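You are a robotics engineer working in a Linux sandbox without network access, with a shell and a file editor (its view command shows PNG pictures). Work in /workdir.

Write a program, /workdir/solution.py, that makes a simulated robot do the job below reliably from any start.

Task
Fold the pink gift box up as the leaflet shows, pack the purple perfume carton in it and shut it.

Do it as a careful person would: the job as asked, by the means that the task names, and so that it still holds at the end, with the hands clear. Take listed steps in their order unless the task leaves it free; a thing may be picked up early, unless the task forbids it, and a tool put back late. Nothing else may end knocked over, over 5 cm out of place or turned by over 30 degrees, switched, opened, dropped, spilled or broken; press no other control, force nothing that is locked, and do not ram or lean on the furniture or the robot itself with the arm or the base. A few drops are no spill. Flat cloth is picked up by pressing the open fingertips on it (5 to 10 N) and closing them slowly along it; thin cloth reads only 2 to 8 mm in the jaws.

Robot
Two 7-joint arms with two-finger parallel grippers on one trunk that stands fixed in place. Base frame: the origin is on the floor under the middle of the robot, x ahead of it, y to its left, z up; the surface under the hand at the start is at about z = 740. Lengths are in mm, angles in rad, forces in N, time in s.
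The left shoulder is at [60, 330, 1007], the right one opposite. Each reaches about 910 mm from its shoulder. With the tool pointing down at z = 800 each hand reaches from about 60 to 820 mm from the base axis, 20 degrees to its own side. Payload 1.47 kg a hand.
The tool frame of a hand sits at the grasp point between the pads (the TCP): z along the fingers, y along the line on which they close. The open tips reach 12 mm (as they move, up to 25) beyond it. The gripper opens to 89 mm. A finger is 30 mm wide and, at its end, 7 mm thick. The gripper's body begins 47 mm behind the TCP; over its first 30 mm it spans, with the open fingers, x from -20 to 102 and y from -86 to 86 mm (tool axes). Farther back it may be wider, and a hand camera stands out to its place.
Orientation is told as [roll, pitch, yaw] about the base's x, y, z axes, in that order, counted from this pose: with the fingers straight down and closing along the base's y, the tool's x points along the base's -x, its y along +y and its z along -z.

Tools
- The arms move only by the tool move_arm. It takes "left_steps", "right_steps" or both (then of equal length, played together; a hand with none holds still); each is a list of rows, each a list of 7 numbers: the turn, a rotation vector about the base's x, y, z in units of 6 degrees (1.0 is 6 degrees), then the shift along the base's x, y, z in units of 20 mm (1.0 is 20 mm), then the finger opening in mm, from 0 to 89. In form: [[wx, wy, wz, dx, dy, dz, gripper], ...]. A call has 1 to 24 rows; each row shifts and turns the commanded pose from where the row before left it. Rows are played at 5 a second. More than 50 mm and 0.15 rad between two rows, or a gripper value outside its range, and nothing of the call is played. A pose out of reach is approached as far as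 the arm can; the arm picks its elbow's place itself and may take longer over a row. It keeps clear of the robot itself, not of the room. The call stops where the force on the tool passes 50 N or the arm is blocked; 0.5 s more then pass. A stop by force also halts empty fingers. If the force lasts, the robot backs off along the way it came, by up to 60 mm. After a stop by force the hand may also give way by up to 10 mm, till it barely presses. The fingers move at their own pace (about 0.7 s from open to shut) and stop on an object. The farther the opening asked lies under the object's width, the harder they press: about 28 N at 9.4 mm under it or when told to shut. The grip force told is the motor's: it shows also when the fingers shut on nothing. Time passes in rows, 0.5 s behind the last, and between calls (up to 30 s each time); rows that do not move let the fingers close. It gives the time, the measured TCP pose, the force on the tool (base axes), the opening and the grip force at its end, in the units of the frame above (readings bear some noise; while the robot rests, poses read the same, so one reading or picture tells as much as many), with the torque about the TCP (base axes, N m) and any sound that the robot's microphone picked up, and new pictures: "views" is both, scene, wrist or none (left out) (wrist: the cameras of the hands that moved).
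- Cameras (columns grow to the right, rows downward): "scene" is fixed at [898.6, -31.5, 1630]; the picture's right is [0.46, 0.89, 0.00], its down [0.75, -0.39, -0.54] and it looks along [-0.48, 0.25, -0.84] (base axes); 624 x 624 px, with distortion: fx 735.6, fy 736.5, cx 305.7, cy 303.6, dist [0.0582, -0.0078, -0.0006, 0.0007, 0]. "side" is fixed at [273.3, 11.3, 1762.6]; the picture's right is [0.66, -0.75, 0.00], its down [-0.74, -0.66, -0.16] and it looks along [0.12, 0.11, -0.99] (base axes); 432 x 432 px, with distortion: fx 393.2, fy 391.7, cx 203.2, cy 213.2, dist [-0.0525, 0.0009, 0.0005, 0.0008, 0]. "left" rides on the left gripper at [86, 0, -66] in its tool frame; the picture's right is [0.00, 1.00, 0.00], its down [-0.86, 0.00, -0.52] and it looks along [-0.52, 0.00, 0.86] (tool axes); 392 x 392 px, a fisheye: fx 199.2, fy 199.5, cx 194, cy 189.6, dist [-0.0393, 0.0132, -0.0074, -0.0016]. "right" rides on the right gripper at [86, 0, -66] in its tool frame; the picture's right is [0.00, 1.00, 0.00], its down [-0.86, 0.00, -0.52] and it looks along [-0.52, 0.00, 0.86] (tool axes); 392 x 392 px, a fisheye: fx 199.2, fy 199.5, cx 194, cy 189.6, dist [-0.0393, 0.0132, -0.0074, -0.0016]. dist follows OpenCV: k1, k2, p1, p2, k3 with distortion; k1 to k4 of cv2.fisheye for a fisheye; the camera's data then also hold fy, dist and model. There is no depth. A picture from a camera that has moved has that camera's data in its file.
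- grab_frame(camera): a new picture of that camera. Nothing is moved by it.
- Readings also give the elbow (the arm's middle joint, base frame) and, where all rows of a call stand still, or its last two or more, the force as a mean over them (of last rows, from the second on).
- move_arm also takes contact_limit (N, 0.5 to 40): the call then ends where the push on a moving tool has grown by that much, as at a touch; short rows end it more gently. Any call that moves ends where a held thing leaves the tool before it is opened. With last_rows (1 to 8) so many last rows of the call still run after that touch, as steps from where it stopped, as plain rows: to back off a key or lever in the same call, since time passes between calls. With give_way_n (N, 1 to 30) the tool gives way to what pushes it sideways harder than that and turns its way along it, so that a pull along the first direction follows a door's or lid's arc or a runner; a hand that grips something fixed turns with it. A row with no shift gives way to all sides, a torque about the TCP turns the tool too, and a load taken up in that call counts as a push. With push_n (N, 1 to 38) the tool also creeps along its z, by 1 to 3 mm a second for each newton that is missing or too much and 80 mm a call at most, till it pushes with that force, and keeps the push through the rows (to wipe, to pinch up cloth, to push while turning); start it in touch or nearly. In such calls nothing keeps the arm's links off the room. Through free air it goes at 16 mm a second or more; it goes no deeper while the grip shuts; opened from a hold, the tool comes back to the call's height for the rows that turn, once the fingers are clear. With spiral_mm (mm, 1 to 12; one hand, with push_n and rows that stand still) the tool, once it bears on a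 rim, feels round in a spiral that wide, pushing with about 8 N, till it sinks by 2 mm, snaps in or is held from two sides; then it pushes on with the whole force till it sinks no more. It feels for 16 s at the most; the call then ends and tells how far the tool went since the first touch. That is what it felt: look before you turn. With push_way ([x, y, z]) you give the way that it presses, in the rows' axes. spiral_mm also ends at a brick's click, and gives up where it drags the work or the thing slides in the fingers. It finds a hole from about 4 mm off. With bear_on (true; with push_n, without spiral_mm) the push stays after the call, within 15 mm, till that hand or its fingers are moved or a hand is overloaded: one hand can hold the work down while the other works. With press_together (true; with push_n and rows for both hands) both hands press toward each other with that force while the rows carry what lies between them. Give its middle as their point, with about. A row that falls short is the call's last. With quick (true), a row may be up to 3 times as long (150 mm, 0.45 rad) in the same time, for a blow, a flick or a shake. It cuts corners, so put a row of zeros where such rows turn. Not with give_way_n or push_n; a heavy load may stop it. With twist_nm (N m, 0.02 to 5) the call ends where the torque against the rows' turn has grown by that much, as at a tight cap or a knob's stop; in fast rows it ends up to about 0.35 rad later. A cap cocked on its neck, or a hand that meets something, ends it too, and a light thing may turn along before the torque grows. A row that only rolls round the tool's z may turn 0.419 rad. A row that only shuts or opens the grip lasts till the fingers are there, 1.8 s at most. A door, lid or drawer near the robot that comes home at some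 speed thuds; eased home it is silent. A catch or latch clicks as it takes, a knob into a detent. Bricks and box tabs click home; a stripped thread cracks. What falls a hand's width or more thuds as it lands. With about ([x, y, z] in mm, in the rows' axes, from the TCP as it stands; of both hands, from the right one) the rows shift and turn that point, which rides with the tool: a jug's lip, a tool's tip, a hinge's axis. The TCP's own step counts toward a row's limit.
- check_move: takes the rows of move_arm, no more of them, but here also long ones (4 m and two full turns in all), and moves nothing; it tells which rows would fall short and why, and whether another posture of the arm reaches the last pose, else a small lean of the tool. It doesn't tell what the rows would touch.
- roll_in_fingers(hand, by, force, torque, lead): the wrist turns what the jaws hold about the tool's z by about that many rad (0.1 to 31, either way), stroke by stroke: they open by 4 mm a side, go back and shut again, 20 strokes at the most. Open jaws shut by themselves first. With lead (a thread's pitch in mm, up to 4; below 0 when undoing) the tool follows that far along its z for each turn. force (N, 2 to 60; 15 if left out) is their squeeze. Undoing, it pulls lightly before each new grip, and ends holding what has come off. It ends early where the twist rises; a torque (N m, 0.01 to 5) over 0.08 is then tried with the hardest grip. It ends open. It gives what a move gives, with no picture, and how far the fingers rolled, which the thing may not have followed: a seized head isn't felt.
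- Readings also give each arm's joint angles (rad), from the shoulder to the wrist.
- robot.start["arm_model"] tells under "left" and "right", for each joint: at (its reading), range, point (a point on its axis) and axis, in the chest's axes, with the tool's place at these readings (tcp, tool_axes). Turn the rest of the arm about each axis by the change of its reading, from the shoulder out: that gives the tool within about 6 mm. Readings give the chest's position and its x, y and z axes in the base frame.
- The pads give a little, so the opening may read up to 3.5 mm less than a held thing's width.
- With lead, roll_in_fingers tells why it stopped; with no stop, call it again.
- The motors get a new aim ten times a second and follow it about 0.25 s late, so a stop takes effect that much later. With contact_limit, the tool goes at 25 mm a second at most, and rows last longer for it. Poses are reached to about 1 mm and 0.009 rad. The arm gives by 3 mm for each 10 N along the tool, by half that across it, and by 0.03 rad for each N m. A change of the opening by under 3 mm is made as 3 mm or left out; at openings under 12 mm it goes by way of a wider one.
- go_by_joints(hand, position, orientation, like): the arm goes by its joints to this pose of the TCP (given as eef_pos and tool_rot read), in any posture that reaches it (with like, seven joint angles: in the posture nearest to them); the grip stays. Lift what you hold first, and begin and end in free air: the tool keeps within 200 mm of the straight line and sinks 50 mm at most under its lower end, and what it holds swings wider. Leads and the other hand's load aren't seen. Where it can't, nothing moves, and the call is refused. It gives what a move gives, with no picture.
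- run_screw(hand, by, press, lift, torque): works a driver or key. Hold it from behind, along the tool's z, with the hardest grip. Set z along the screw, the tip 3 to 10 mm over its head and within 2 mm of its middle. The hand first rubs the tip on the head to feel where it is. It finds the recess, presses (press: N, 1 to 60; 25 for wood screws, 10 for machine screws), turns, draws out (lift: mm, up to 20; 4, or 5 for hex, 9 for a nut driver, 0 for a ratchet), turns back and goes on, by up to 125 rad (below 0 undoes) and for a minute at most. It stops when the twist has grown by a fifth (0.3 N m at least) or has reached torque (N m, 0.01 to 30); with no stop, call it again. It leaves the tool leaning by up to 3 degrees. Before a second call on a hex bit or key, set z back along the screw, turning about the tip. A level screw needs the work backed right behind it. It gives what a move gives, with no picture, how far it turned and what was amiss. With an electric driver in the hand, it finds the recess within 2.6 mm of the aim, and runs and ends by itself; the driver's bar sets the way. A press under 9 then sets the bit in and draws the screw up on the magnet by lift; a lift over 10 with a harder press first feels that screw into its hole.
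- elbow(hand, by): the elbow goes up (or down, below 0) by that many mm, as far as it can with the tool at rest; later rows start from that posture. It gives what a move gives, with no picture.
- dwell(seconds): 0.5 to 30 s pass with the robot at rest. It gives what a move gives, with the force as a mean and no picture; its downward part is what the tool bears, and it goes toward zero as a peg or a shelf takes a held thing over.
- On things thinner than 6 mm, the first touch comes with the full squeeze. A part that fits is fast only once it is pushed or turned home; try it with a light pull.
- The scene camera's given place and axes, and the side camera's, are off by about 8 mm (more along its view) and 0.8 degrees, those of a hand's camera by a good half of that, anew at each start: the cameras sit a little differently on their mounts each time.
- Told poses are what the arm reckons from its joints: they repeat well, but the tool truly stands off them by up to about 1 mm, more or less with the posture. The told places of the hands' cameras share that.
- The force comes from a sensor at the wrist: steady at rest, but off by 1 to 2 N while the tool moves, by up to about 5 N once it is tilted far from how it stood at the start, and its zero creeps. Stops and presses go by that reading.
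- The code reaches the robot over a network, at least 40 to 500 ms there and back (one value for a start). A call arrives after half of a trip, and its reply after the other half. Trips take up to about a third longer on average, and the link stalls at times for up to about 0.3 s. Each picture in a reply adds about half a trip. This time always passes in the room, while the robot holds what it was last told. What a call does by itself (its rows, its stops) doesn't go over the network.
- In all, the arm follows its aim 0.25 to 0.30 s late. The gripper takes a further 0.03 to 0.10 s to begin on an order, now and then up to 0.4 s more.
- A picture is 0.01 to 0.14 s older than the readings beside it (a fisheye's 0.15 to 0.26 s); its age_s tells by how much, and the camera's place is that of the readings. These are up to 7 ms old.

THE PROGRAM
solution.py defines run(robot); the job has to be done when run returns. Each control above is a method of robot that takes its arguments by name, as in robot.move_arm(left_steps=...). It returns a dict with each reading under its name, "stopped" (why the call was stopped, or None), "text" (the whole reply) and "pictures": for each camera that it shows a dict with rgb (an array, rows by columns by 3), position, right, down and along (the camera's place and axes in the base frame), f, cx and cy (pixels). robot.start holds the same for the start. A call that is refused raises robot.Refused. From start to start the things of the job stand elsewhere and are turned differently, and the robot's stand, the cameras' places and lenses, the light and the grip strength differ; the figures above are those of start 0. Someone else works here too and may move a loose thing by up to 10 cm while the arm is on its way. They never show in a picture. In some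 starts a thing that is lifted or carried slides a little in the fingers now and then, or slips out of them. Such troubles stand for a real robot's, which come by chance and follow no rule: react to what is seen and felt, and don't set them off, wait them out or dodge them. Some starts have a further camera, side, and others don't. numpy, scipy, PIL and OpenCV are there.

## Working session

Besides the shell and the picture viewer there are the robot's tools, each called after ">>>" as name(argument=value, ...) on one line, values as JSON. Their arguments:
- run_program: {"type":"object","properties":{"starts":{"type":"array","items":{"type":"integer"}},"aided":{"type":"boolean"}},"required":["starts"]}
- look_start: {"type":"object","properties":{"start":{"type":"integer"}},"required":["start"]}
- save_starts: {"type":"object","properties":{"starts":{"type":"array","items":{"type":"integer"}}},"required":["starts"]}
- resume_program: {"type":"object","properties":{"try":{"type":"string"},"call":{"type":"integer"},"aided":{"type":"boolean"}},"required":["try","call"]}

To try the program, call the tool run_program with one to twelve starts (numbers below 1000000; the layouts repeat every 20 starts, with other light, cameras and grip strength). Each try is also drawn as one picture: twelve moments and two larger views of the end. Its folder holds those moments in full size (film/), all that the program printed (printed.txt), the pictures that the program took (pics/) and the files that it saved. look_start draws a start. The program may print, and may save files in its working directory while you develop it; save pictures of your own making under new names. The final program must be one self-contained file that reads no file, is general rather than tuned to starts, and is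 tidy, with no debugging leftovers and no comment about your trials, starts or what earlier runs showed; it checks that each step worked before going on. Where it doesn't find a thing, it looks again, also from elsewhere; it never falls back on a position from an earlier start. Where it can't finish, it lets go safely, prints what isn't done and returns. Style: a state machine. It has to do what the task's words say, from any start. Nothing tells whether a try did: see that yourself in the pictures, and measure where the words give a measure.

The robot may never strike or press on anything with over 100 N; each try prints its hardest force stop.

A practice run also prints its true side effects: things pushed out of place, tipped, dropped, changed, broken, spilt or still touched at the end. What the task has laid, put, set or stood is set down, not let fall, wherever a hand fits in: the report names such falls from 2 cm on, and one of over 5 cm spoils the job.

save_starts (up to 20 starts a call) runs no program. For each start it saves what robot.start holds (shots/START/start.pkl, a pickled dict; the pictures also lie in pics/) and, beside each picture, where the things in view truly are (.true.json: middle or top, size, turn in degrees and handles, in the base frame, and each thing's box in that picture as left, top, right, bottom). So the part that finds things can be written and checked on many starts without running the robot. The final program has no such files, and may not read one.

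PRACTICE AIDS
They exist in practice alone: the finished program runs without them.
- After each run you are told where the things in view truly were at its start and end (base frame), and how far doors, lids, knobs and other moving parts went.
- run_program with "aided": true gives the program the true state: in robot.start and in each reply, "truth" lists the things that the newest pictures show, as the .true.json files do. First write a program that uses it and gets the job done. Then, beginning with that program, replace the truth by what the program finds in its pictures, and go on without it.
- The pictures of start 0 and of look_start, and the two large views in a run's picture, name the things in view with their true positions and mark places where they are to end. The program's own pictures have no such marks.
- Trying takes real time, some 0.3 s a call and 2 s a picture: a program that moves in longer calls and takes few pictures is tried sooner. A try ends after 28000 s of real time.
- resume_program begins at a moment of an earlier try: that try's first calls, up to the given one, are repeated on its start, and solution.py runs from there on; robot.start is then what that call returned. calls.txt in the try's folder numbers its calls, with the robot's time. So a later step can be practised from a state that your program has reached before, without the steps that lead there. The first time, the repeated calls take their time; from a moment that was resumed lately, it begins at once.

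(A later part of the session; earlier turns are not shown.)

```bash
cd /workdir; cat dev/lib.py; cat dev/m.py
```

```text
import numpy as np, cv2, json
from scipy.spatial.transform import Rotation as Rot
np.set_printoptions(precision=1, suppress=True, linewidth=170)
R0 = np.diag([-1.0, 1.0, -1.0])
HANDS = ("left", "right")
def V(*a): return np.array(a, float)
def unit(v): v = np.asarray(v, float); return v / np.linalg.norm(v)
def rot(axis, deg): return Rot.from_rotvec(unit(axis) * np.radians(deg)).as_matrix()
X, Y, Z = np.eye(3)
def reach(opening):
    """How far the fingertips stand beyond the TCP."""
    dy = opening / 2 + 26.0 - 35.0
    return 59.1 + np.sqrt(55.0 ** 2 - dy ** 2) + 61.0 - 150.0
def frame(z, x):
    z = unit(z); x = unit(np.asarray(x, float) - z * np.dot(x, z))
    return np.column_stack([x, np.cross(z, x), z])

class Rig:
    def __init__(s, robot):
        s.r = robot; s.parts = {}; s.n = 0; s.loose = set()
        s.take(robot.start)
        s.cmd = {h: (s.pos[h].copy(), s.R[h].copy()) for h in HANDS}
        s.grip = {h: float(np.clip(round(s.width[h]), 0, 89)) for h in HANDS}
        for h in HANDS:
            if s.grip[h] < 2: s.grip[h] = 0.0
        s.o = V(0, 0, 740); s.B = np.eye(3)
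    def take(s, rep):
        s.rep = {**getattr(s, "rep", {}), **rep}
        for l in rep.get("text", "").split("\n"):
            if "sound" in l or "click" in l or "thud" in l or "crack" in l: print("   HEARD", l[:120])
        if "left_eef_pos" in rep:
            s.pos = {h: V(*rep[h + "_eef_pos"]) for h in HANDS}
            s.R = {h: Rot.from_euler("xyz", rep[h + "_tool_rot"]).as_matrix() @ R0 for h in HANDS}
            s.F = {h: V(*rep[h + "_ft_force"]) for h in HANDS}
            s.width = {h: rep[h + "_grip_width"] for h in HANDS}
        t = rep.get("truth")
        if t:
            s.truth = t
            things = t["things"] if isinstance(t, dict) and "things" in t else t
            s.fresh = {}
            if isinstance(things, dict):
                things = [x for v in things.values() for x in (v["things"] if isinstance(v, dict) else v)]
            for x in things:
                s.fresh[x["name"].replace("pink gift box ", "")] = x
            s.parts.update(s.fresh)
        return rep
    def box_from_truth(s):
        b = s.parts["pink gift box"]; y = np.radians(b["yaw"])
        s.o = V(b["centre"][0], b["centre"][1], 740.0); s.B = rot(Z, b["yaw"])
    def W(s, p): return s.o + s.B @ V(*p)
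    def L(s, p): return s.B.T @ (V(*p) - s.o)
    def tip(s, h): return s.L(s.pos[h] + s.R[h][:, 2] * reach(s.width[h]))
    def pose(s, tip, z, x, opening, off=(0, 0, 0), floor=1.5):
        """Box-frame fingertip pose -> world TCP pose. off: tool-frame point, from the middle of the tips, that is to be at tip."""
        R = s.B @ frame(z, x)
        mid = s.W(tip) - R @ V(*off)
        low = min((mid + R @ V(a, b * (opening / 2 + w), c))[2] for a in (-15, 15) for b in (-1, 1) for w, c in ((4.5, 0), (10.5, -7), (41, -65))) - 740
        if floor is not None and low < floor: mid = mid + Z * (floor - low)
        return (mid - R[:, 2] * reach(opening), R, opening)
    def play(s, left=None, right=None, mm=45.0, rad=0.14, settle=0, loaded=False, **kw):
        ways = {h: w for h, w in (("left", left), ("right", right)) if w}
        for h in ways:
            if isinstance(ways[h], tuple): ways[h] = [ways[h]]
        n = max(len(w) for w in ways.values())
        cur = {h: (*s.cmd[h], s.grip[h]) for h in ways}
        seq = {h: [] for h in ways}
        for i in range(n):
            nxt = {h: w[min(i, len(w) - 1)] for h, w in ways.items()}
            k = 1
            for h in ways:
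                k = max(k, int(np.ceil(np.linalg.norm(nxt[h][0] - cur[h][0]) / mm)), int(np.ceil(Rot.from_matrix(nxt[h][1] @ cur[h][1].T).magnitude() / rad)))
            for h in ways:
                w = Rot.from_matrix(nxt[h][1] @ cur[h][1].T).as_rotvec()
                for j in range(1, k + 1):
                    seq[h].append((cur[h][0] + (nxt[h][0] - cur[h][0]) * j / k, Rot.from_rotvec(w * j / k).as_matrix() @ cur[h][1], nxt[h][2]))
            cur = nxt
        for h in ways: seq[h] += [seq[h][-1]] * settle
        total = len(next(iter(seq.values())))
        for a in range(0, total, 24):
            args = {}
            for h in ways:
                p, R = s.cmd[h]; rows = []
                for q, Q, g in seq[h][a:a + 24]:
                    rows.append([*map(float, Rot.from_matrix(Q @ R.T).as_rotvec() / np.radians(6)), *map(float, (q - p) / 20), float(g)])
                    p, R = q, Q
                args[h + "_steps"] = rows; s.cmd[h] = (p, R); s.grip[h] = g
            k2 = dict(kw)
            if a + 24 < total: k2.pop("views", None)
            rep = s.take(s.r.move_arm(**args, **k2))
            last = a + 24 >= total or rep["stopped"]
            if last and not rep["stopped"] and "push_n" not in kw and not loaded:
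                for _ in range(4):
                    if all(np.linalg.norm(s.pos[h] - s.cmd[h][0]) < 2.5 for h in ways): break
                    was = dict(s.pos); s.take(s.r.move_arm(**{h + "_steps": [[0] * 6 + [s.grip[h]]] for h in ways}))
                    if all(np.linalg.norm(s.pos[h] - was[h]) < 0.5 for h in ways): break
            for h in ways:
                e = np.linalg.norm(s.pos[h] - s.cmd[h][0]); er = Rot.from_matrix(s.R[h] @ s.cmd[h][1].T).magnitude()
                if last and (e > 4 or er > 0.06) and "push_n" not in kw and not rep["stopped"] and h not in s.loose: print("   OFF", h, round(e, 1), round(er, 3))
                if last and (not loaded or rep["stopped"]): s.cmd[h] = (s.pos[h].copy(), s.R[h].copy())
                (s.loose.add if "push_n" in kw else s.loose.discard)(h)
            if rep["stopped"]:
                print("   STOPPED:", rep["stopped"][:110]); break
        return rep
    def extra(s):
        return " | ".join(l for l in s.rep["text"].split("\n") if not l.startswith(("left_", "right_", "chest", "clock")))[:400]
    def shift(s, h, d, g=None):
        return (s.cmd[h][0] + s.B @ V(*d), s.cmd[h][1], s.grip[h] if g is None else g)
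    def say(s, tag, *hands):
        print(f"{tag:14s} t={s.rep.get('clock', 0):.0f}", *[f"{h[0].upper()} tip{s.tip(h)} F{s.B.T @ s.F[h]} w{s.width[h]:.1f}" for h in (hands or HANDS)])
    def look(s, *cams, tag=""):
        got = {}
        for c in cams or ("scene",):
            try: s.take(s.r.grab_frame(camera=c))
            except s.r.Refused: continue
            got.update(getattr(s, "fresh", {}))
        short = lambda n: "".join(w[0] for w in n.split()).upper() if n != "lid" else "lid"
        b = got.get("pink gift box")
        print("  >", tag, " ".join(f"{short(n)}={x['now']:.0f}" for n, x in sorted(got.items()) if "now" in x and abs(x["now"]) >= 0.5), "box", (s.L(b["centre"]), b["yaw"], b["tilt"]) if b else None)

class Arm:
    def __init__(s, model, chest):
        s.q0 = V(*model["at"]); s.lim = np.array(model["range"]); s.pt = np.array(model["point"]) + chest
        s.ax = np.array([unit(a) for a in model["axis"]]); s.tcp = V(*model["tcp"]) + chest
        u, _, vt = np.linalg.svd(np.array(model["tool_axes"]).T); s.T = u @ vt
    def fk(s, q):
        R = np.eye(3); t = np.zeros(3); pts = []; axs = []
        turns = Rot.from_rotvec(s.ax * (q - s.q0)[:, None]).as_matrix()
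        for i in range(7):
            pts.append(R @ s.pt[i] + t); axs.append(R @ s.ax[i])
            t = t + R @ (s.pt[i] - turns[i] @ s.pt[i]); R = R @ turns[i]
        return R @ s.tcp + t, R @ s.T, np.array(pts), np.array(axs)
    def ik(s, p, R, q, n=60, pull=0.3):
        q = V(*q)
        for i in range(n):
            a, A, pts, axs = s.fk(q)
            e = np.r_[(p - a) / 300, Rot.from_matrix(R @ A.T).as_rotvec()]
            J = np.vstack([np.cross(axs, a - pts).T / 300, axs.T])
            Ji = J.T @ np.linalg.inv(J @ J.T + 1e-3 * np.eye(6))
            up = np.r_[np.cross(axs[:3], pts[3] - pts[:3])[:, 2] / 300, 0, 0, 0, 0]
            want = up * 2 - np.clip(q - (s.lim[:, 1] - 0.4), 0, 9) * 3 + np.clip((s.lim[:, 0] + 0.4) - q, 0, 9) * 3 - V(0, 0, .15, 0, .05, 0, 0) * q
            d = Ji @ e + (np.eye(7) - np.linalg.pinv(J) @ J) @ want * (pull if i < n - 8 else 0)
            q = np.clip(q + d * min(1, 0.4 / (np.abs(d).max() + 1e-9)), s.lim[:, 0] + 0.03, s.lim[:, 1] - 0.03)
        return q, np.linalg.norm(e)
    def best(s, p, R):
        out = []
        az = np.arctan2(p[1] - s.pt[0][1], p[0] - s.pt[0][0]) * s.ax[0][2]
        for q7 in (-2, 0, 2):
            q, e = s.ik(p, R, V(az, 0, 0, 1.4, 0, 1.4, q7))
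            out.append((e * 1000 - s.fk(q)[2][3][2] / 100 + abs(q[6]) * 0.1, q, e))
        return min(out, key=lambda o: o[0])[1:]

def _arms(s):
    if not hasattr(s, "arm"):
        m = s.r.start.get("arm_model") or __import__("pickle").load(open("/workdir/shots/0/start.pkl", "rb"))["arm_model"]
        s.arm = {h: Arm(m[h], V(0, 0, 1007)) for h in HANDS}
    return s.arm
def _jump(s, h, pose):
    p, R, g = pose
    q, e = _arms(s)[h].best(p, R)
    if e > 0.01: print("   IK poor", h, e, np.round(q, 2))
    s.take(s.r.go_by_joints(hand=h, position=[float(v) for v in p], orientation=[float(v) for v in Rot.from_matrix(R @ R0.T).as_euler("xyz")], like=[float(v) for v in q]))
    if s.rep["stopped"]: print("   JUMP STOPPED", s.rep["stopped"])
    s.cmd[h] = (p.copy(), R.copy())
    if g != s.grip[h]: s.play(**{h: pose})
Rig.jump = _jump

_log = open("log.txt", "w")
def print(*a):
    _log.write(" ".join(str(x) for x in a).replace("the force on the tool changed by as much as was asked; the commanded pose now lies on the row's line, as far along as the tool got", "touch") + "\n"); _log.flush()
def _bear(s, h, n=20, **kw):
    s.play(**{h: [s.shift(h, (0, 0, 0))] * 8}, push_n=n, bear_on=True, **kw)
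Rig.bear = _bear
def _go(s, h, pose):
    """Straight move if the joints allow it, else by joints."""
    arm = _arms(s)[h]; q = V(*s.rep[h + "_joint angles"]) if h + "_joint angles" in s.rep else s.q[h]
    goal, e = arm.best(pose[0], pose[1])
    p0, A = s.cmd[h]; w = Rot.from_matrix(pose[1] @ A.T).as_rotvec(); ok = True
    n = 1 + int(np.linalg.norm(w) / 0.3 + np.linalg.norm(pose[0] - p0) / 100)
    for k in range(1, n + 1):
        q, e = arm.ik(p0 + (pose[0] - p0) * k / n, Rot.from_rotvec(w * k / n).as_matrix() @ A, q, n=12, pull=0.1)
        ok &= e < 0.01
    if ok and np.abs(q - goal).max() < 0.6: s.play(**{h: pose})
    else:
        q0 = s.q[h]; n = 1 + int(np.abs(goal - q0).max() / 0.3)
        s.play(**{h: [(p0 + (pose[0] - p0) * k / n, arm.fk(q0 + (goal - q0) * k / n)[1], pose[2]) for k in range(1, n)] + [pose]})
Rig.go = _go
_take = Rig.take
def _take2(s, rep):
    if "left_joint angles" in rep: s.q = {h: V(*rep[h + "_joint angles"]) for h in HANDS}
    return _take(s, rep)
Rig.take = _take2
FINGER = np.array([(4.5, 0), (10.5, -7), (10.5, -40), (-10.5, -40), (-10.5, -7), (-4.5, 0)])
def push_point(theta, tilt, rtip, R=53.0):
    """2D: hinge at the origin, panel flat along -u, turning up toward +u. The tool points along (sin tilt, -cos tilt).
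    Returns where the tip's middle is when the closed fingers touch the outer face."""
    th, t = np.radians(theta), np.radians(tilt)
    e = V(-np.cos(th), np.sin(th)); n = V(np.sin(th), np.cos(th))
    z = V(np.sin(t), -np.cos(t)); y = V(np.cos(t), np.sin(t))
    P = FINGER[:, :1] * y + FINGER[:, 1:] * z
    P = np.vstack([a + (b - a) * np.linspace(0, 1, 60)[:, None] for a, b in zip(P, np.roll(P, -1, 0))])
    ok = P @ e + rtip <= R
    return e * rtip - n * (1.5 + (P @ n)[ok].max())
_trace = open("trace.txt", "w")
_take3 = Rig.take
def _take4(s, rep):
    r = _take3(s, rep)
    if "left_eef_pos" in rep and hasattr(s, "o"):
        _trace.write(f"{rep['clock']:.1f} " + " ".join(f"{h[0]} {s.tip(h)} F{s.B.T @ s.F[h]} q{np.degrees(s.q[h]).round().astype(int)}" for h in HANDS) + (" STOP" if rep.get("stopped") else "") + "\n"); _trace.flush()
    return r
Rig.take = _take4

D = V(0, 0, -1)
def lean(x=0, y=0):
    """Tool direction with the wrist leaning toward +x / +y by these degrees."""
    return unit(V(-np.tan(np.radians(x)), -np.tan(np.radians(y)), -1))
def sd(a): return np.sin(np.radians(a))
def cd(a): return np.cos(np.radians(a))
SIDE = {"left": -1, "right": 1}
OTHER = {"left": "right", "right": "left"}
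def locate(g, tag=""):
    g.look("scene", "left", "right", tag=tag); g.box_from_truth()
def tell(g, h, tag, *names):
    g.take(g.r.grab_frame(camera=h))
    print(f"{tag:10s}", g.tip(h), "F", g.B.T @ g.F[h], "w", g.width[h], [g.fresh.get(n, {}).get("now") for n in names])
def rest(g, h):
    return g.pose((SIDE[h] * 220, -60, 200), D, (0, -1, 0), 0)
def away(g, h, d=(0, 0, 120)):
    g.play(**{h: g.shift(h, d)}); g.go(h, rest(g, h))
def hold(g, h, at, z, x, n=22):
    R = frame(z, x); low = min((R @ V(a, b, 0))[2] for a in (-15, 15) for b in (-4.5, 4.5))
    p = V(at[0], at[1], 3 - low)
    g.go(h, g.pose(p - z * 130, z, x, 0))
    g.play(**{h: g.pose(p + Z * 25, z, x, 0)})
    g.play(**{h: g.pose(p + Z * 3, z, x, 0)}, mm=8, settle=1)
    u = unit((V(60, -330 * SIDE[h], 0) - g.pos[h]) * V(1, 1, 0))
    g.bear(h, n, push_way=[float(v) for v in unit(0.33 * u - Z)]); g.say("hold", h)
def unhold(g, h):
    g.cmd[h] = (g.pos[h].copy(), g.R[h].copy())
    g.play(**{h: [g.shift(h, (0, 0, 12)), g.shift(h, Z * 12 - g.B.T @ g.R[h][:, 2] * 130)]}); g.go(h, rest(g, h))
def pad_pose(g, p, out, tilt, cam, op):
    z = -Z * cd(tilt) - out * sd(tilt); R = frame(z, cam)
    return g.pose(p, z, cam, op, off=(0, np.sign(R[:, 1] @ out) * op / 2, 0), floor=-1.5)
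def peel(g, h, hinge, out, radius, angles, force, cam, op=42, tilt=8):
    hinge = V(*hinge); out = V(*out)
    P = lambda r, z: pad_pose(g, hinge + out * r + Z * (z - 1.5), out, tilt, cam, op)
    g.go(h, P(radius + 6, 90)); g.play(**{h: P(radius + 6, 8)}, settle=2)
    g.play(**{h: P(radius + 6, -0.3)}, mm=4, settle=2)
    g.play(**{h: [g.shift(h, (0, 0, 0))] * 16}, push_n=force + 3, push_way=[float(v) for v in g.B @ -out]); g.say("edge", h)
    e = lambda a: out * cd(a) + Z * sd(a)
    top, rows = angles
    way = [g.shift(h, radius * (e(t) - e(0))) for t in np.r_[np.degrees(V(.7, 1.4, 2.5, 4) / radius), np.linspace(0, top, rows + 1)[2:]]]
    g.play(**{h: way}, push_n=force, push_way=[float(v) for v in g.B @ -e(top / 2)], views="wrist")
    print("peeled", g.tip(h), g.B.T @ g.F[h], [g.fresh.get(n, {}).get("now") for n in ("front wall", "back wall", "lid", h + " outer wall", h + " wall top", h + " inner wall")])
def crease_back(g):
    hold(g, "left", (25, 76), lean(-20, 20), (1, 0, 0), 32)
    peel(g, "right", (30, 54, 1.5), (0, -1, 0), 161.3, (42, 16), 10, (1, 0, 0))
    g.play(right=g.shift("right", (0, -60, -45)), mm=10); away(g, "right", (0, -20, 80))
    unhold(g, "left")
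def back_wall(g, top=140):
    hold(g, "right", (30, -30), lean(30, -40), (1, 0, 0))
    locate(g, "held")
    z = lean(-50, 0); x = (0, -1, 0)
    def P(a, r=115, gap=17): return g.pose((-105, 54 + r * cd(a) + gap * sd(a), 1.5 + r * sd(a) - gap * cd(a)), z, x, 0)
    g.go("left", g.pose((-190, 170, 120), z, x, 0))
    g.play(left=g.pose((-145, 175, 15), z, x, 0), settle=1); g.play(left=[g.pose((-140, 175, 5.5), z, x, 0), g.pose((-105, 175, 5.5), z, x, 0)], mm=10)
    last = 14
    for a in (40, 70, 100, 120, top):
        g.play(left=[P(t) for t in np.linspace(last, a, 5)[1:]], settle=1); last = a
        tell(g, "left", f"back {a}", "back wall", "lid", "left lid wing")
    g.play(left=[P(t) for t in np.linspace(top, 55, 8)[1:]])
    g.play(left=g.shift("left", (-90, 0, 30))); g.go("left", rest(g, "left"))
    unhold(g, "right")
def front_wall(g, top=150):
    hold(g, "left", (0, 12), lean(-35, 12), (0, -1, 0), 32)
    peel(g, "right", (30, -54, 1.5), (0, -1, 0), 53.3, (46, 12), 12, (1, 0, 0))
    g.play(right=g.shift("right", (0, -45, 0)), mm=15); tell(g, "right", "free", "front wall")
    z = lean(0, -40)
    def P(theta, r=42):
        u, w = push_point(theta, 40, r); return g.pose((35, -54 + u, 1.5 + w), z, (1, 0, 0), 0)
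    g.play(right=g.pose((35, -130, 30), z, (1, 0, 0), 0), settle=2)
    g.play(right=g.pose((35, -122, 9), z, (1, 0, 0), 0))
    last = 20
    for a in (60, 100, 130, top):
        g.play(right=[P(t) for t in np.linspace(last, a, 6)[1:]], settle=1); last = a
        tell(g, "right", f"front {a}", "front wall")
    g.play(right=g.shift("right", (0, -50, 70)), mm=20); g.go("right", rest(g, "right"))
    unhold(g, "left")
def ears(g, h, top=135):
    s = SIDE[h]; o = OTHER[h]
    hold(g, o, (-s * 10, 0), lean(-s * 25, 0), (0, -1, 0))
    z = lean(s * 40, 0); x = (0, -1, 0)
    for t in (-1, 1):
        def P(a, r=32, gap=14): return g.pose((s * (90 + r * cd(a) + gap * sd(a)), t * (54 - r * sd(a) + gap * cd(a)), 20), z, x, 0)
        g.go(h, g.pose((s * 190, t * 100, 90), z, x, 0))
        g.play(**{h: [g.pose((s * 150, t * 100, 20), z, x, 0), g.pose((s * 122, t * 98, 20), z, x, 0)]})
        last = 0
        for a in (45, 90, top):
            g.play(**{h: [P(b) for b in np.linspace(last, a, 5)[1:]]}, settle=1); last = a
            tell(g, h, f"ear {a}", h + (" front ear" if t < 0 else " back ear"), "front wall" if t < 0 else "back wall")
        g.play(**{h: g.shift(h, (s * 80, -t * 10, 60))}, mm=20)
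    g.go(h, rest(g, h)); unhold(g, o)

def carton(g):
    c = g.parts["purple perfume carton"]; return V(c["centre"][0], c["centre"][1], 740), c["yaw"]
def down(at, z, yaw, op):
    """World pose: fingertips at height z over the table, camera toward this azimuth."""
    return (V(at[0], at[1], 740 + z + reach(op)), frame(D, (cd(yaw), sd(yaw), 0)), op)
def near(a, b, step=180): return b + (a - b + step / 2) % step - step / 2
def park_carton(g):
    at, yaw = carton(g); yaw = near(yaw, 140); h = "right"
    g.go(h, down(at, 140, yaw, 85)); g.play(right=down(at, 12, yaw, 85), mm=20, settle=1)
    p, R, _ = down(at, 12, yaw, 85); p = p + Z * (reach(50) - reach(85))
    g.play(right=(p, R, 60)); g.play(right=(p, R, 48), settle=3); print("grip", g.width[h], g.rep["right_grasp_force"])
    g.play(right=g.shift(h, (0, 0, 60)), mm=15, settle=3); print("weight", g.F[h])
    to = V(g.o[0] - 10, -265, 0)
    g.play(right=down(to, 72, 180, 48), mm=30); g.play(right=down(to, 17, 180, 48), mm=20)
    g.play(right=down(to, 8, 180, 48), mm=3, contact_limit=4); g.say("set", h)
    g.play(right=g.shift(h, (0, 0, 0), 75), settle=2); g.play(right=g.shift(h, (0, 0, 120)))
    g.go(h, rest(g, h))
def yaw_of(g): return np.degrees(np.arctan2(g.B[1, 0], g.B[0, 0]))
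def drag(g, shift, turn):
    h = "left"; yaw = yaw_of(g); at = g.o.copy()
    az = min((yaw - 90, yaw + 90), key=lambda a: abs(near(a + turn / 2, -100, 360) + 100))
    g.go(h, down(at, 90, az, 89)); g.play(left=down(at, 7, az, 89), settle=1)
    g.play(left=[g.shift(h, (0, 0, 0))] * 6, push_n=12); g.say("press", h)
    p0, R0_ = g.cmd[h]
    legs = max(1, int(np.ceil(abs(turn) / 9)))
    way = [(p0 + shift * k / legs + Y * (0 if k == legs else 20 * (-1) ** (k + 1)), rot(Z, turn * k / legs) @ R0_, 89) for k in range(1, legs + 1)]
    for i in range(0, legs, 4):
        g.play(left=[(V(p[0], p[1], g.pos[h][2]), R, o) for p, R, o in way[i:i + 4]], mm=8, push_n=12); g.say("slid", h)
    g.play(left=g.shift(h, (0, 0, 10))); g.play(left=g.shift(h, (0, 0, 100)))
def square(g, to):
    for i in range(5):
        turn = near(-90 - yaw_of(g), 0, 360); shift = V(to[0] - g.o[0], to[1] - g.o[1], 0)
        print("square", g.o, yaw_of(g))
        if abs(turn) < 8 and np.linalg.norm(shift) < 15: break
        drag(g, shift * 1.2, np.clip(turn * 2, -100, 100)); locate(g)
    g.go("left", rest(g, "left"))
```

```bash
cd /workdir; cat dev/n.py; cat dev/r2.py; cat dev/r4.py; cat dev/lg dev/mk.sh
```

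```text
TIP = np.array([(a, b, c) for a in (-15, 15) for b, c in ((-4.5, 0), (4.5, 0), (-10.5, -7), (10.5, -7))])
def touch(g, p, n, z, x):
    """Closed fingers just touching the plane through p with normal n, at p."""
    C = TIP @ frame(z, x).T; d = C @ n
    return g.pose(V(*p) - n * d.min(), z, x, 0)
def raise_lid(g):
    hold(g, "right", (10, -5), lean(30, -35), (1, 0, 0), 25)
    locate(g, "held")
    z = lean(-50, 0); x = (0, -1, 0)
    def P(a, r=172, gap=17): return g.pose((-62, 54 + r * cd(a) + gap * sd(a), 1.5 + r * sd(a) - gap * cd(a)), z, x, 0)
    g.go("left", g.pose((-160, 228, 120), z, x, 0))
    g.play(left=g.pose((-112, 228, 15), z, x, 0), settle=1); g.play(left=[g.pose((-105, 228, 6), z, x, 0), g.pose((-72, 228, 6), z, x, 0), P(13)], mm=10)
    last = 13
    for a in (40, 75, 118):
        g.play(left=[P(t) for t in np.linspace(last, a, 7)[1:]], settle=1); last = a
        tell(g, "left", f"back {a}", "back wall", "lid", "left lid wing", "tuck")
    g.play(left=[P(t) for t in np.linspace(115, 40, 8)[1:]])
    g.play(left=g.shift("left", (-90, 0, 30))); unhold(g, "right")
def corner(g, a, op, back=0, cam=-1, gam=40):
    e = V(0, cd(a), sd(a)); z = X * cd(gam) - e * sd(gam)
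    return g.pose(V(-62, 54, 1.5) + e * 146 - z * back, z, cam * (X * sd(gam) + e * cd(gam)), op)
def press(g, h, way, n=28, rows=16, drift=(0, 0, 0)):
    g.play(**{h: [g.shift(h, V(*drift) * k / rows) for k in range(1, rows + 1)]}, push_n=n, push_way=[float(v) for v in unit(way)])
def own(g, h): return unit((V(60, -330 * SIDE[h], 0) - g.pos[h]) * V(1, 1, 0))
def deepen(g, to=(500, 140)):
    a = g.parts["back wall"]["now"]
    g.go("left", corner(g, a, 60, 70)); g.play(left=corner(g, a, 60, 4), mm=20, settle=1)
    g.play(left=corner(g, a, 0), settle=4); g.say("pinch", "left")
    g.play(left=[corner(g, t, 0) for t in np.linspace(a, 88, 6)[1:]])
    g.o = g.o + Z * 4; g.play(left=corner(g, 88, 0))
    g.o = V(*to, 744); g.B = rot(Z, -90); g.play(left=corner(g, 88, 0), mm=12, rad=0.06)
    g.o = g.o - Z * 4; g.play(left=corner(g, 88, 0), settle=1); g.look("scene", "right", tag="moved")
    g.play(left=[corner(g, t, 0) for t in np.linspace(88, 140, 9)[1:]], settle=2, loaded=True); g.look("scene", "right", tag="140"); print(g.q["left"] * 57.3)
    z = lean(5, 12); x = (1, 0, 0)
    def Q(a, gap=0, r=48):
        n = V(0, sd(a), -cd(a)); return touch(g, V(30, 51 + r * cd(a), 1.5 + r * sd(a)) + (1.5 + gap) * n, n, z, x)
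    g.go("right", g.pose((50, 50, 130), z, x, 0)); g.play(right=Q(137, 10)); g.play(right=[Q(137), Q(142), Q(146)], settle=1, loaded=True); g.look("scene", "right", tag="taken"); g.say("")
    g.play(left=corner(g, 154, 54, 2), settle=2)
    g.play(right=[Q(150), Q(154), Q(158)], settle=1, loaded=True); g.look("scene", "right", tag="158"); g.say("")
    press(g, "right", 0.2 * own(g, "right") - Z, drift=(0, -7, 0)); g.look("scene", "right", tag="pressed"); g.say("")
    g.play(right=[Q(155), Q(146)], loaded=True); g.play(left=corner(g, 145, 54)); g.play(left=corner(g, 145, 0), settle=3); g.say("repinched")
    g.play(right=[Q(135, 10), g.pose((90, 60, 150), z, x, 0)]); g.play(right=g.pose((260, 0, 220), D, x, 0))
    g.play(left=[corner(g, t, 0) for t in np.linspace(143, 90, 9)[1:]], settle=2); g.look("scene", "left", "right", tag="upright")
def front_wall(g, top=156):
    a = 90; tip_back = 30
    z = lean(0, -52)
    g.go("right", g.pose((40, -150, 40), z, (1, 0, 0), 0))
    g.play(left=[corner(g, b, 0) for b in np.linspace(a, a - tip_back, 7)[1:]], settle=2); g.look("scene", "right", "left", tag="tipped"); g.say("tipped")
    print({k: (g.L(v["centre"]), v.get("tilt")) for k, v in g.parts.items() if k in ("front wall", "pink gift box")})
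    g.play(right=g.pose((40, -125, 9), z, (1, 0, 0), 0), settle=1); g.play(right=g.pose((40, -88, 6.5), z, (1, 0, 0), 0), mm=10)
    g.play(left=[corner(g, b, 0) for b in np.linspace(a - tip_back, a - 12, 4)[1:]], settle=1)
    g.play(left=corner(g, a - 12, 50, 2), settle=3); g.play(left=corner(g, a - 12, 50, 75)); g.look("scene", "right", tag="laid")
    g.box_from_truth(); zz = lean(-25, -6); xx = (0, -1, 0)
    g.play(left=g.shift("left", (-30, -100, 20), 0)); g.go("left", g.pose((-70, -15, 150), zz, xx, 0)); g.play(left=g.pose((-26, 10, 38), zz, xx, 0), settle=1)
    g.play(left=g.pose((-26, 24, 6.5), zz, xx, 0), mm=4, settle=1)
    u = unit((V(60, 330, 0) - g.pos["left"]) * V(1, 1, 0))
    g.bear("left", 24, push_way=[float(v) for v in unit(0.33 * u - Z)]); g.say("hold"); g.look("scene", "right", tag="pressed"); g.box_from_truth()
    def P(theta, r=42):
        tilt = np.interp(theta, (30, 70), (52, 40))
        u, w = push_point(theta, tilt, np.interp(theta, (30, 70), (33, r))); return g.pose((40, -54 + u, 1.5 + w), lean(0, -tilt), (1, 0, 0), 0)
    last = 35
    for a in (70, 100, 130, top):
        g.play(right=[P(t) for t in np.linspace(last, a, 6)[1:]], settle=1, loaded=True); last = a
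        tell(g, "right", f"front {a}", "front wall")
    press(g, "right", 0.2 * own(g, "right") - Z, drift=(0, 6, 0)); tell(g, "right", f"pressed", "front wall", "right front ear")
    g.play(right=[P(t) for t in np.linspace(top, 70, 6)[1:]] + [g.pose((60, -150, 90), lean(0, -40), (1, 0, 0), 0)]); g.go("right", rest(g, "right"))
    unhold(g, "left")
def ear_pose(s, t, phi, wall=88, r=33, v=16, gap=0):
    up = V(0, t * cd(wall), sd(wall)); inw = V(0, -t * sd(wall), cd(wall))
    e = X * s * cd(phi) + inw * sd(phi); n = X * s * sd(phi) - inw * cd(phi)
    if t < 0: z = lean(s * np.interp(phi, (-60, -20, 30, 90), (25, 42, 42, 35)), np.interp(phi, (-60, 0, 60, 150), (-14, -8, -6, 2)))
    else: z = lean(s * np.interp(phi, (-60, -20, 30, 80, 130), (38, 45, 50, 50, 35)), np.interp(phi, (-60, 0, 50, 90, 150), (20, 10, 0, -10, -17)))
    x = V(0, -1, 0)
    C = TIP @ frame(z, x).T
    p = V(s * 90, t * 54, 1.5) + up * v + e * r + n * (1.5 + gap - (C @ n).min())
    return p, z, x
def fold_ears(g, h, top=168, first=-60):
    s = SIDE[h]
    for t in (1, -1):
        P = lambda phi, **k: g.pose(*ear_pose(s, t, phi, **k), 0)
        p, z, x = ear_pose(s, t, first, gap=10)
        g.go(h, g.pose(p + V(s * 110, t * 10, 70), z, x, 0)); g.play(**{h: [g.pose(p + V(s * 10, t * 15, 50), z, x, 0), P(first, gap=10)]}, mm=25)
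        last = first
        for a in (0, 45, 100, top) if first < 0 else (100, top):
            g.play(**{h: [P(b) for b in np.linspace(last, a, 5)[1:]]}, settle=1); last = a
            if a in (0, top): tell(g, h, f"ear {a}", h + (" front ear" if t < 0 else " back ear"), "front wall" if t < 0 else "back wall")
        g.play(**{h: [P(b) for b in (140, 120, 100, 80)] + [g.pose(ear_pose(s, t, 80)[0] + V(s * 60, 0, 55), *ear_pose(s, t, 80)[1:], 0)]})
    g.go(h, rest(g, h))
def hold_in(g, h, n=22):
    s = SIDE[h]; hold(g, h, (s * 12, -3), lean(s * 15, 0), (0, -1, 0), n)
def hold_far(g, h, n=22):
    s = SIDE[h]; hold(g, h, (s * 42, -3), lean(s * 22, 0), (s, 0, 0), n)
def chain(g, h, tag):
    got = {}
    for c in (h, OTHER[h], "scene"):
        g.take(g.r.grab_frame(camera=c)); got.update(g.fresh)
    v = lambda n: got.get(n, {}).get("now")
    print(f"{tag:9s}", g.tip(h), "F", g.B.T @ g.F[h], "w", g.width[h], "ABC", [v(h + n) for n in (" outer wall", " wall top", " inner wall")], "ears", v(h + " front ear"), v(h + " back ear"), "walls", v("front wall"), v("back wall"), g.L(got["pink gift box"]["centre"]) if "pink gift box" in got else None)
def peel3(g, h, s, cam, force=7, op=42, tilt=8):
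    out = X * s; P = lambda x, z: pad_pose(g, V(s * x, 0, z), out, tilt, cam, op)
    pad = lambda: g.L(g.pos[h] + g.R[h] @ V(0, np.sign((g.B.T @ g.R[h])[:, 1] @ out) * g.width[h] / 2, reach(g.width[h])))
    g.go(h, P(213, 60)); g.play(**{h: P(212, 8)}, settle=2); f0 = g.F[h].copy()
    g.play(**{h: P(212, -0.3)}, mm=4, settle=2, loaded=True)
    g.play(**{h: [g.shift(h, (0, 0, 0))] * 16}, push_n=force, push_way=[float(v) for v in g.B @ -out]); print("p1", pad(), g.B.T @ g.F[h])
    e = lambda a: out * cd(a) + Z * sd(a); last = 0
    for a, rows, f in ((6, 4, 7), (20, 4, 8), (40, 5, 9), (60, 5, 9)):
        way = [g.shift(h, 55 * (e(t) - e(last))) for t in np.linspace(last, a, rows + 1)[1:]]
        g.play(**{h: way}, push_n=f, push_way=[float(v) for v in g.B @ -e((a + last) / 2)]); last = a
        pass
        if np.linalg.norm(g.F[h] - f0) < 2: break
    g.play(**{h: [g.shift(h, out * 20 + Z * 2), g.shift(h, out * 50 - Z * 5)]}, mm=12); chain(g, h, "peeled")
    return last >= 40
def steer(g, h):
    s = SIDE[h]; cam = (0, -1, 0)
    def pad(x, z, phi, op):
        n = V(-s * sd(phi), 0, cd(phi))
        return g.pose(V(s * x, 0, z) + n * op / 2, (-s * cd(phi), 0, -sd(phi)), cam, op)
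    def K(a, phi, op=8, r=24, off=4):
        return pad(93.2 + 59 * cd(a) + r * cd(phi) + off * sd(phi), 1.5 + 59 * sd(a) + r * sd(phi) - off * cd(phi), phi, op)
    g.play(**{h: pad(222, 25, 50, 42)}, settle=2)
    g.play(**{h: [pad(212, 6, 50, 42), pad(188, 6, 50, 42)]}, mm=8)
    g.play(**{h: K(10, 52, 42, off=1.5)}, mm=6)
    g.play(**{h: [K(10, 52, op, off=min(4, 1.5 + (42 - op) / 12)) for op in (34, 26, 18, 12, 8)]}, settle=2)
    for a0, a1 in ((10, 40), (40, 70), (70, 96)):
        g.play(**{h: [K(a, np.interp(a, (10, 96), (52, 103)), r=np.interp(a, (10, 96), (24, 29))) for a in np.linspace(a0, a1, 6)[1:]]}, settle=1, loaded=True); pass
    g.play(**{h: [K(a, np.interp(a, (50, 96), (80, 103)), r=30) for a in np.linspace(96, 50, 7)[1:]]})
    g.play(**{h: K(50, 80, 30, r=30, off=15)}, settle=2); g.play(**{h: K(50, 80, 30, r=75, off=15)}); chain(g, h, "free")
def roll_in(g, h):
    s = SIDE[h]; cam = (0, -1, 0)
    P = lambda x, z, tilt: g.pose((s * x, 0, z), lean(s * tilt, 0), cam, 0)
    g.play(**{h: [P(200, 120, 20), P(185, 55, 22)]}, settle=1)
    g.play(**{h: [P(158, 55, 22), P(130, 66, 14)]}, mm=8); chain(g, h, "r1")
    g.play(**{h: [P(108, 74, 6), P(95, 80, 0)]}, mm=8, settle=1); chain(g, h, "up")
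    F = lambda x, z, op: g.pose((s * (x + op / 2), 0, z), D, cam, op)
    g.play(**{h: [F(91, 80, op) for op in (14, 14, 24, 24, 34, 34, 44, 44)]}, settle=1); chain(g, h, "open")
    def Q(b):
        r = np.interp(b, (25, 75), (22, 37))
        e = V(-sd(b), cd(b)); n = V(cd(b), sd(b)); c = V(np.interp(b, (0, 90, 180), (93.2, 89, 86.3)), np.interp(b, (0, 90, 180), (61.5, 58, 54.6)))
        p = c + e * r + 1.5 * n
        low = min(V(*k) @ n for k in ((0, 0), (-4.5, 0), (-10.5, 7)))
        return p - n * low
    last = 25
    for b in (60, 90, 120, 145):
        way = []
        for t in np.linspace(last, b, 6)[1:]:
            x, z = Q(t); way.append(F(x, z, float(min(44, round(97 - x))) if t > 100 else 44))
        g.play(**{h: way}, settle=1, loaded=b > 80); last = b; chain(g, h, f"over {b}")
    unhold(g, OTHER[h])
    for op, z in ((22, 22), (15, 22), (0, 22)):
        g.play(**{h: [F(min(96 - op, 89.75 - op / 2), z, op)] * 2}, settle=3, loaded=True); chain(g, h, f"pinch {op}")
    for z in (16, 10, 4):
        g.play(**{h: F(89.75, z, 0)}, mm=1.5, settle=2, loaded=True); chain(g, h, f"down {z}")
    g.play(**{h: F(89.75 - 13, 12, 26)}, settle=3); chain(g, h, "let go")
    g.play(**{h: F(89.75 - 40, 15, 80)}, settle=3); chain(g, h, "wide")
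    g.play(**{h: g.shift(h, (0, 0, 100))}); g.go(h, rest(g, h))
def seat_ears(g, h):
    s = SIDE[h]; P = lambda z, op: g.pose((s * 92, 0, z), lean(s * 10, 0), (s, 0, 0), op)
    g.go(h, P(110, 80)); g.play(**{h: P(64, 80)}, settle=1)
    g.play(**{h: P(51, 80)}, mm=4, settle=2, loaded=True); chain(g, h, "seat")
    g.play(**{h: [P(z, op) for z, op in zip(np.linspace(51, 47.5, 7), range(76, 51, -4))]}, settle=2, loaded=True); chain(g, h, "drawn")
    g.play(**{h: [P(70, 52), P(120, 52)]}, mm=15); chain(g, h, "seated")
def run(robot):
    g = Rig(robot); locate(g)
    deepen(g)
    front_wall(g); locate(g, "front")
    for h in ("right", "left"):
        hold_in(g, OTHER[h]); fold_ears(g, h); unhold(g, OTHER[h]); locate(g, "ears")
    print("EARS DONE", g.rep["clock"])
    hold_far(g, "right"); locate(g)
    seat_ears(g, "left")
    if not any(peel3(g, "left", -1, (0, -1, 0)) for _ in range(3)): return
    steer(g, "left")
    if g.parts["left outer wall"]["now"] > 30: roll_in(g, "left")
    locate(g, "side")
def run(robot):
    g = Rig(robot); locate(g); h = "left"; s = -1; cam = (0, -1, 0)
    P = lambda x, z: g.pose((s * x, 0, z), D, cam, 0)
    g.play(left=[P(103, 70), P(107, 55)], mm=5, settle=2); chain(g, h, "low")
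    for n, a in ((6, 10), (12, 20), (16, 35), (20, 45)):
        press(g, h, g.B @ V(-s * cd(a), 0, -sd(a)), n, 10); chain(g, h, f"push {n}")
    g.play(left=[g.shift(h, (s * 3, 0, 10)), P(88, 70)], settle=2); chain(g, h, "over")
    g.play(left=P(85, 62), settle=2, loaded=True); chain(g, h, "on")
    for n in (10, 20):
        press(g, h, -Z, n, 10); chain(g, h, f"top {n}")
    g.play(left=[P(85, 70), P(95, 80)], settle=2); chain(g, h, "up")
#!/bin/bash
for d in $(ls -d /workdir/runs/*/ | tail -${1:-1}); do echo $d; cat $d/log.txt; done
#!/bin/bash
cat /workdir/dev/lib.py "$@" > /workdir/solution.py
python3 -m py_compile /workdir/solution.py
```

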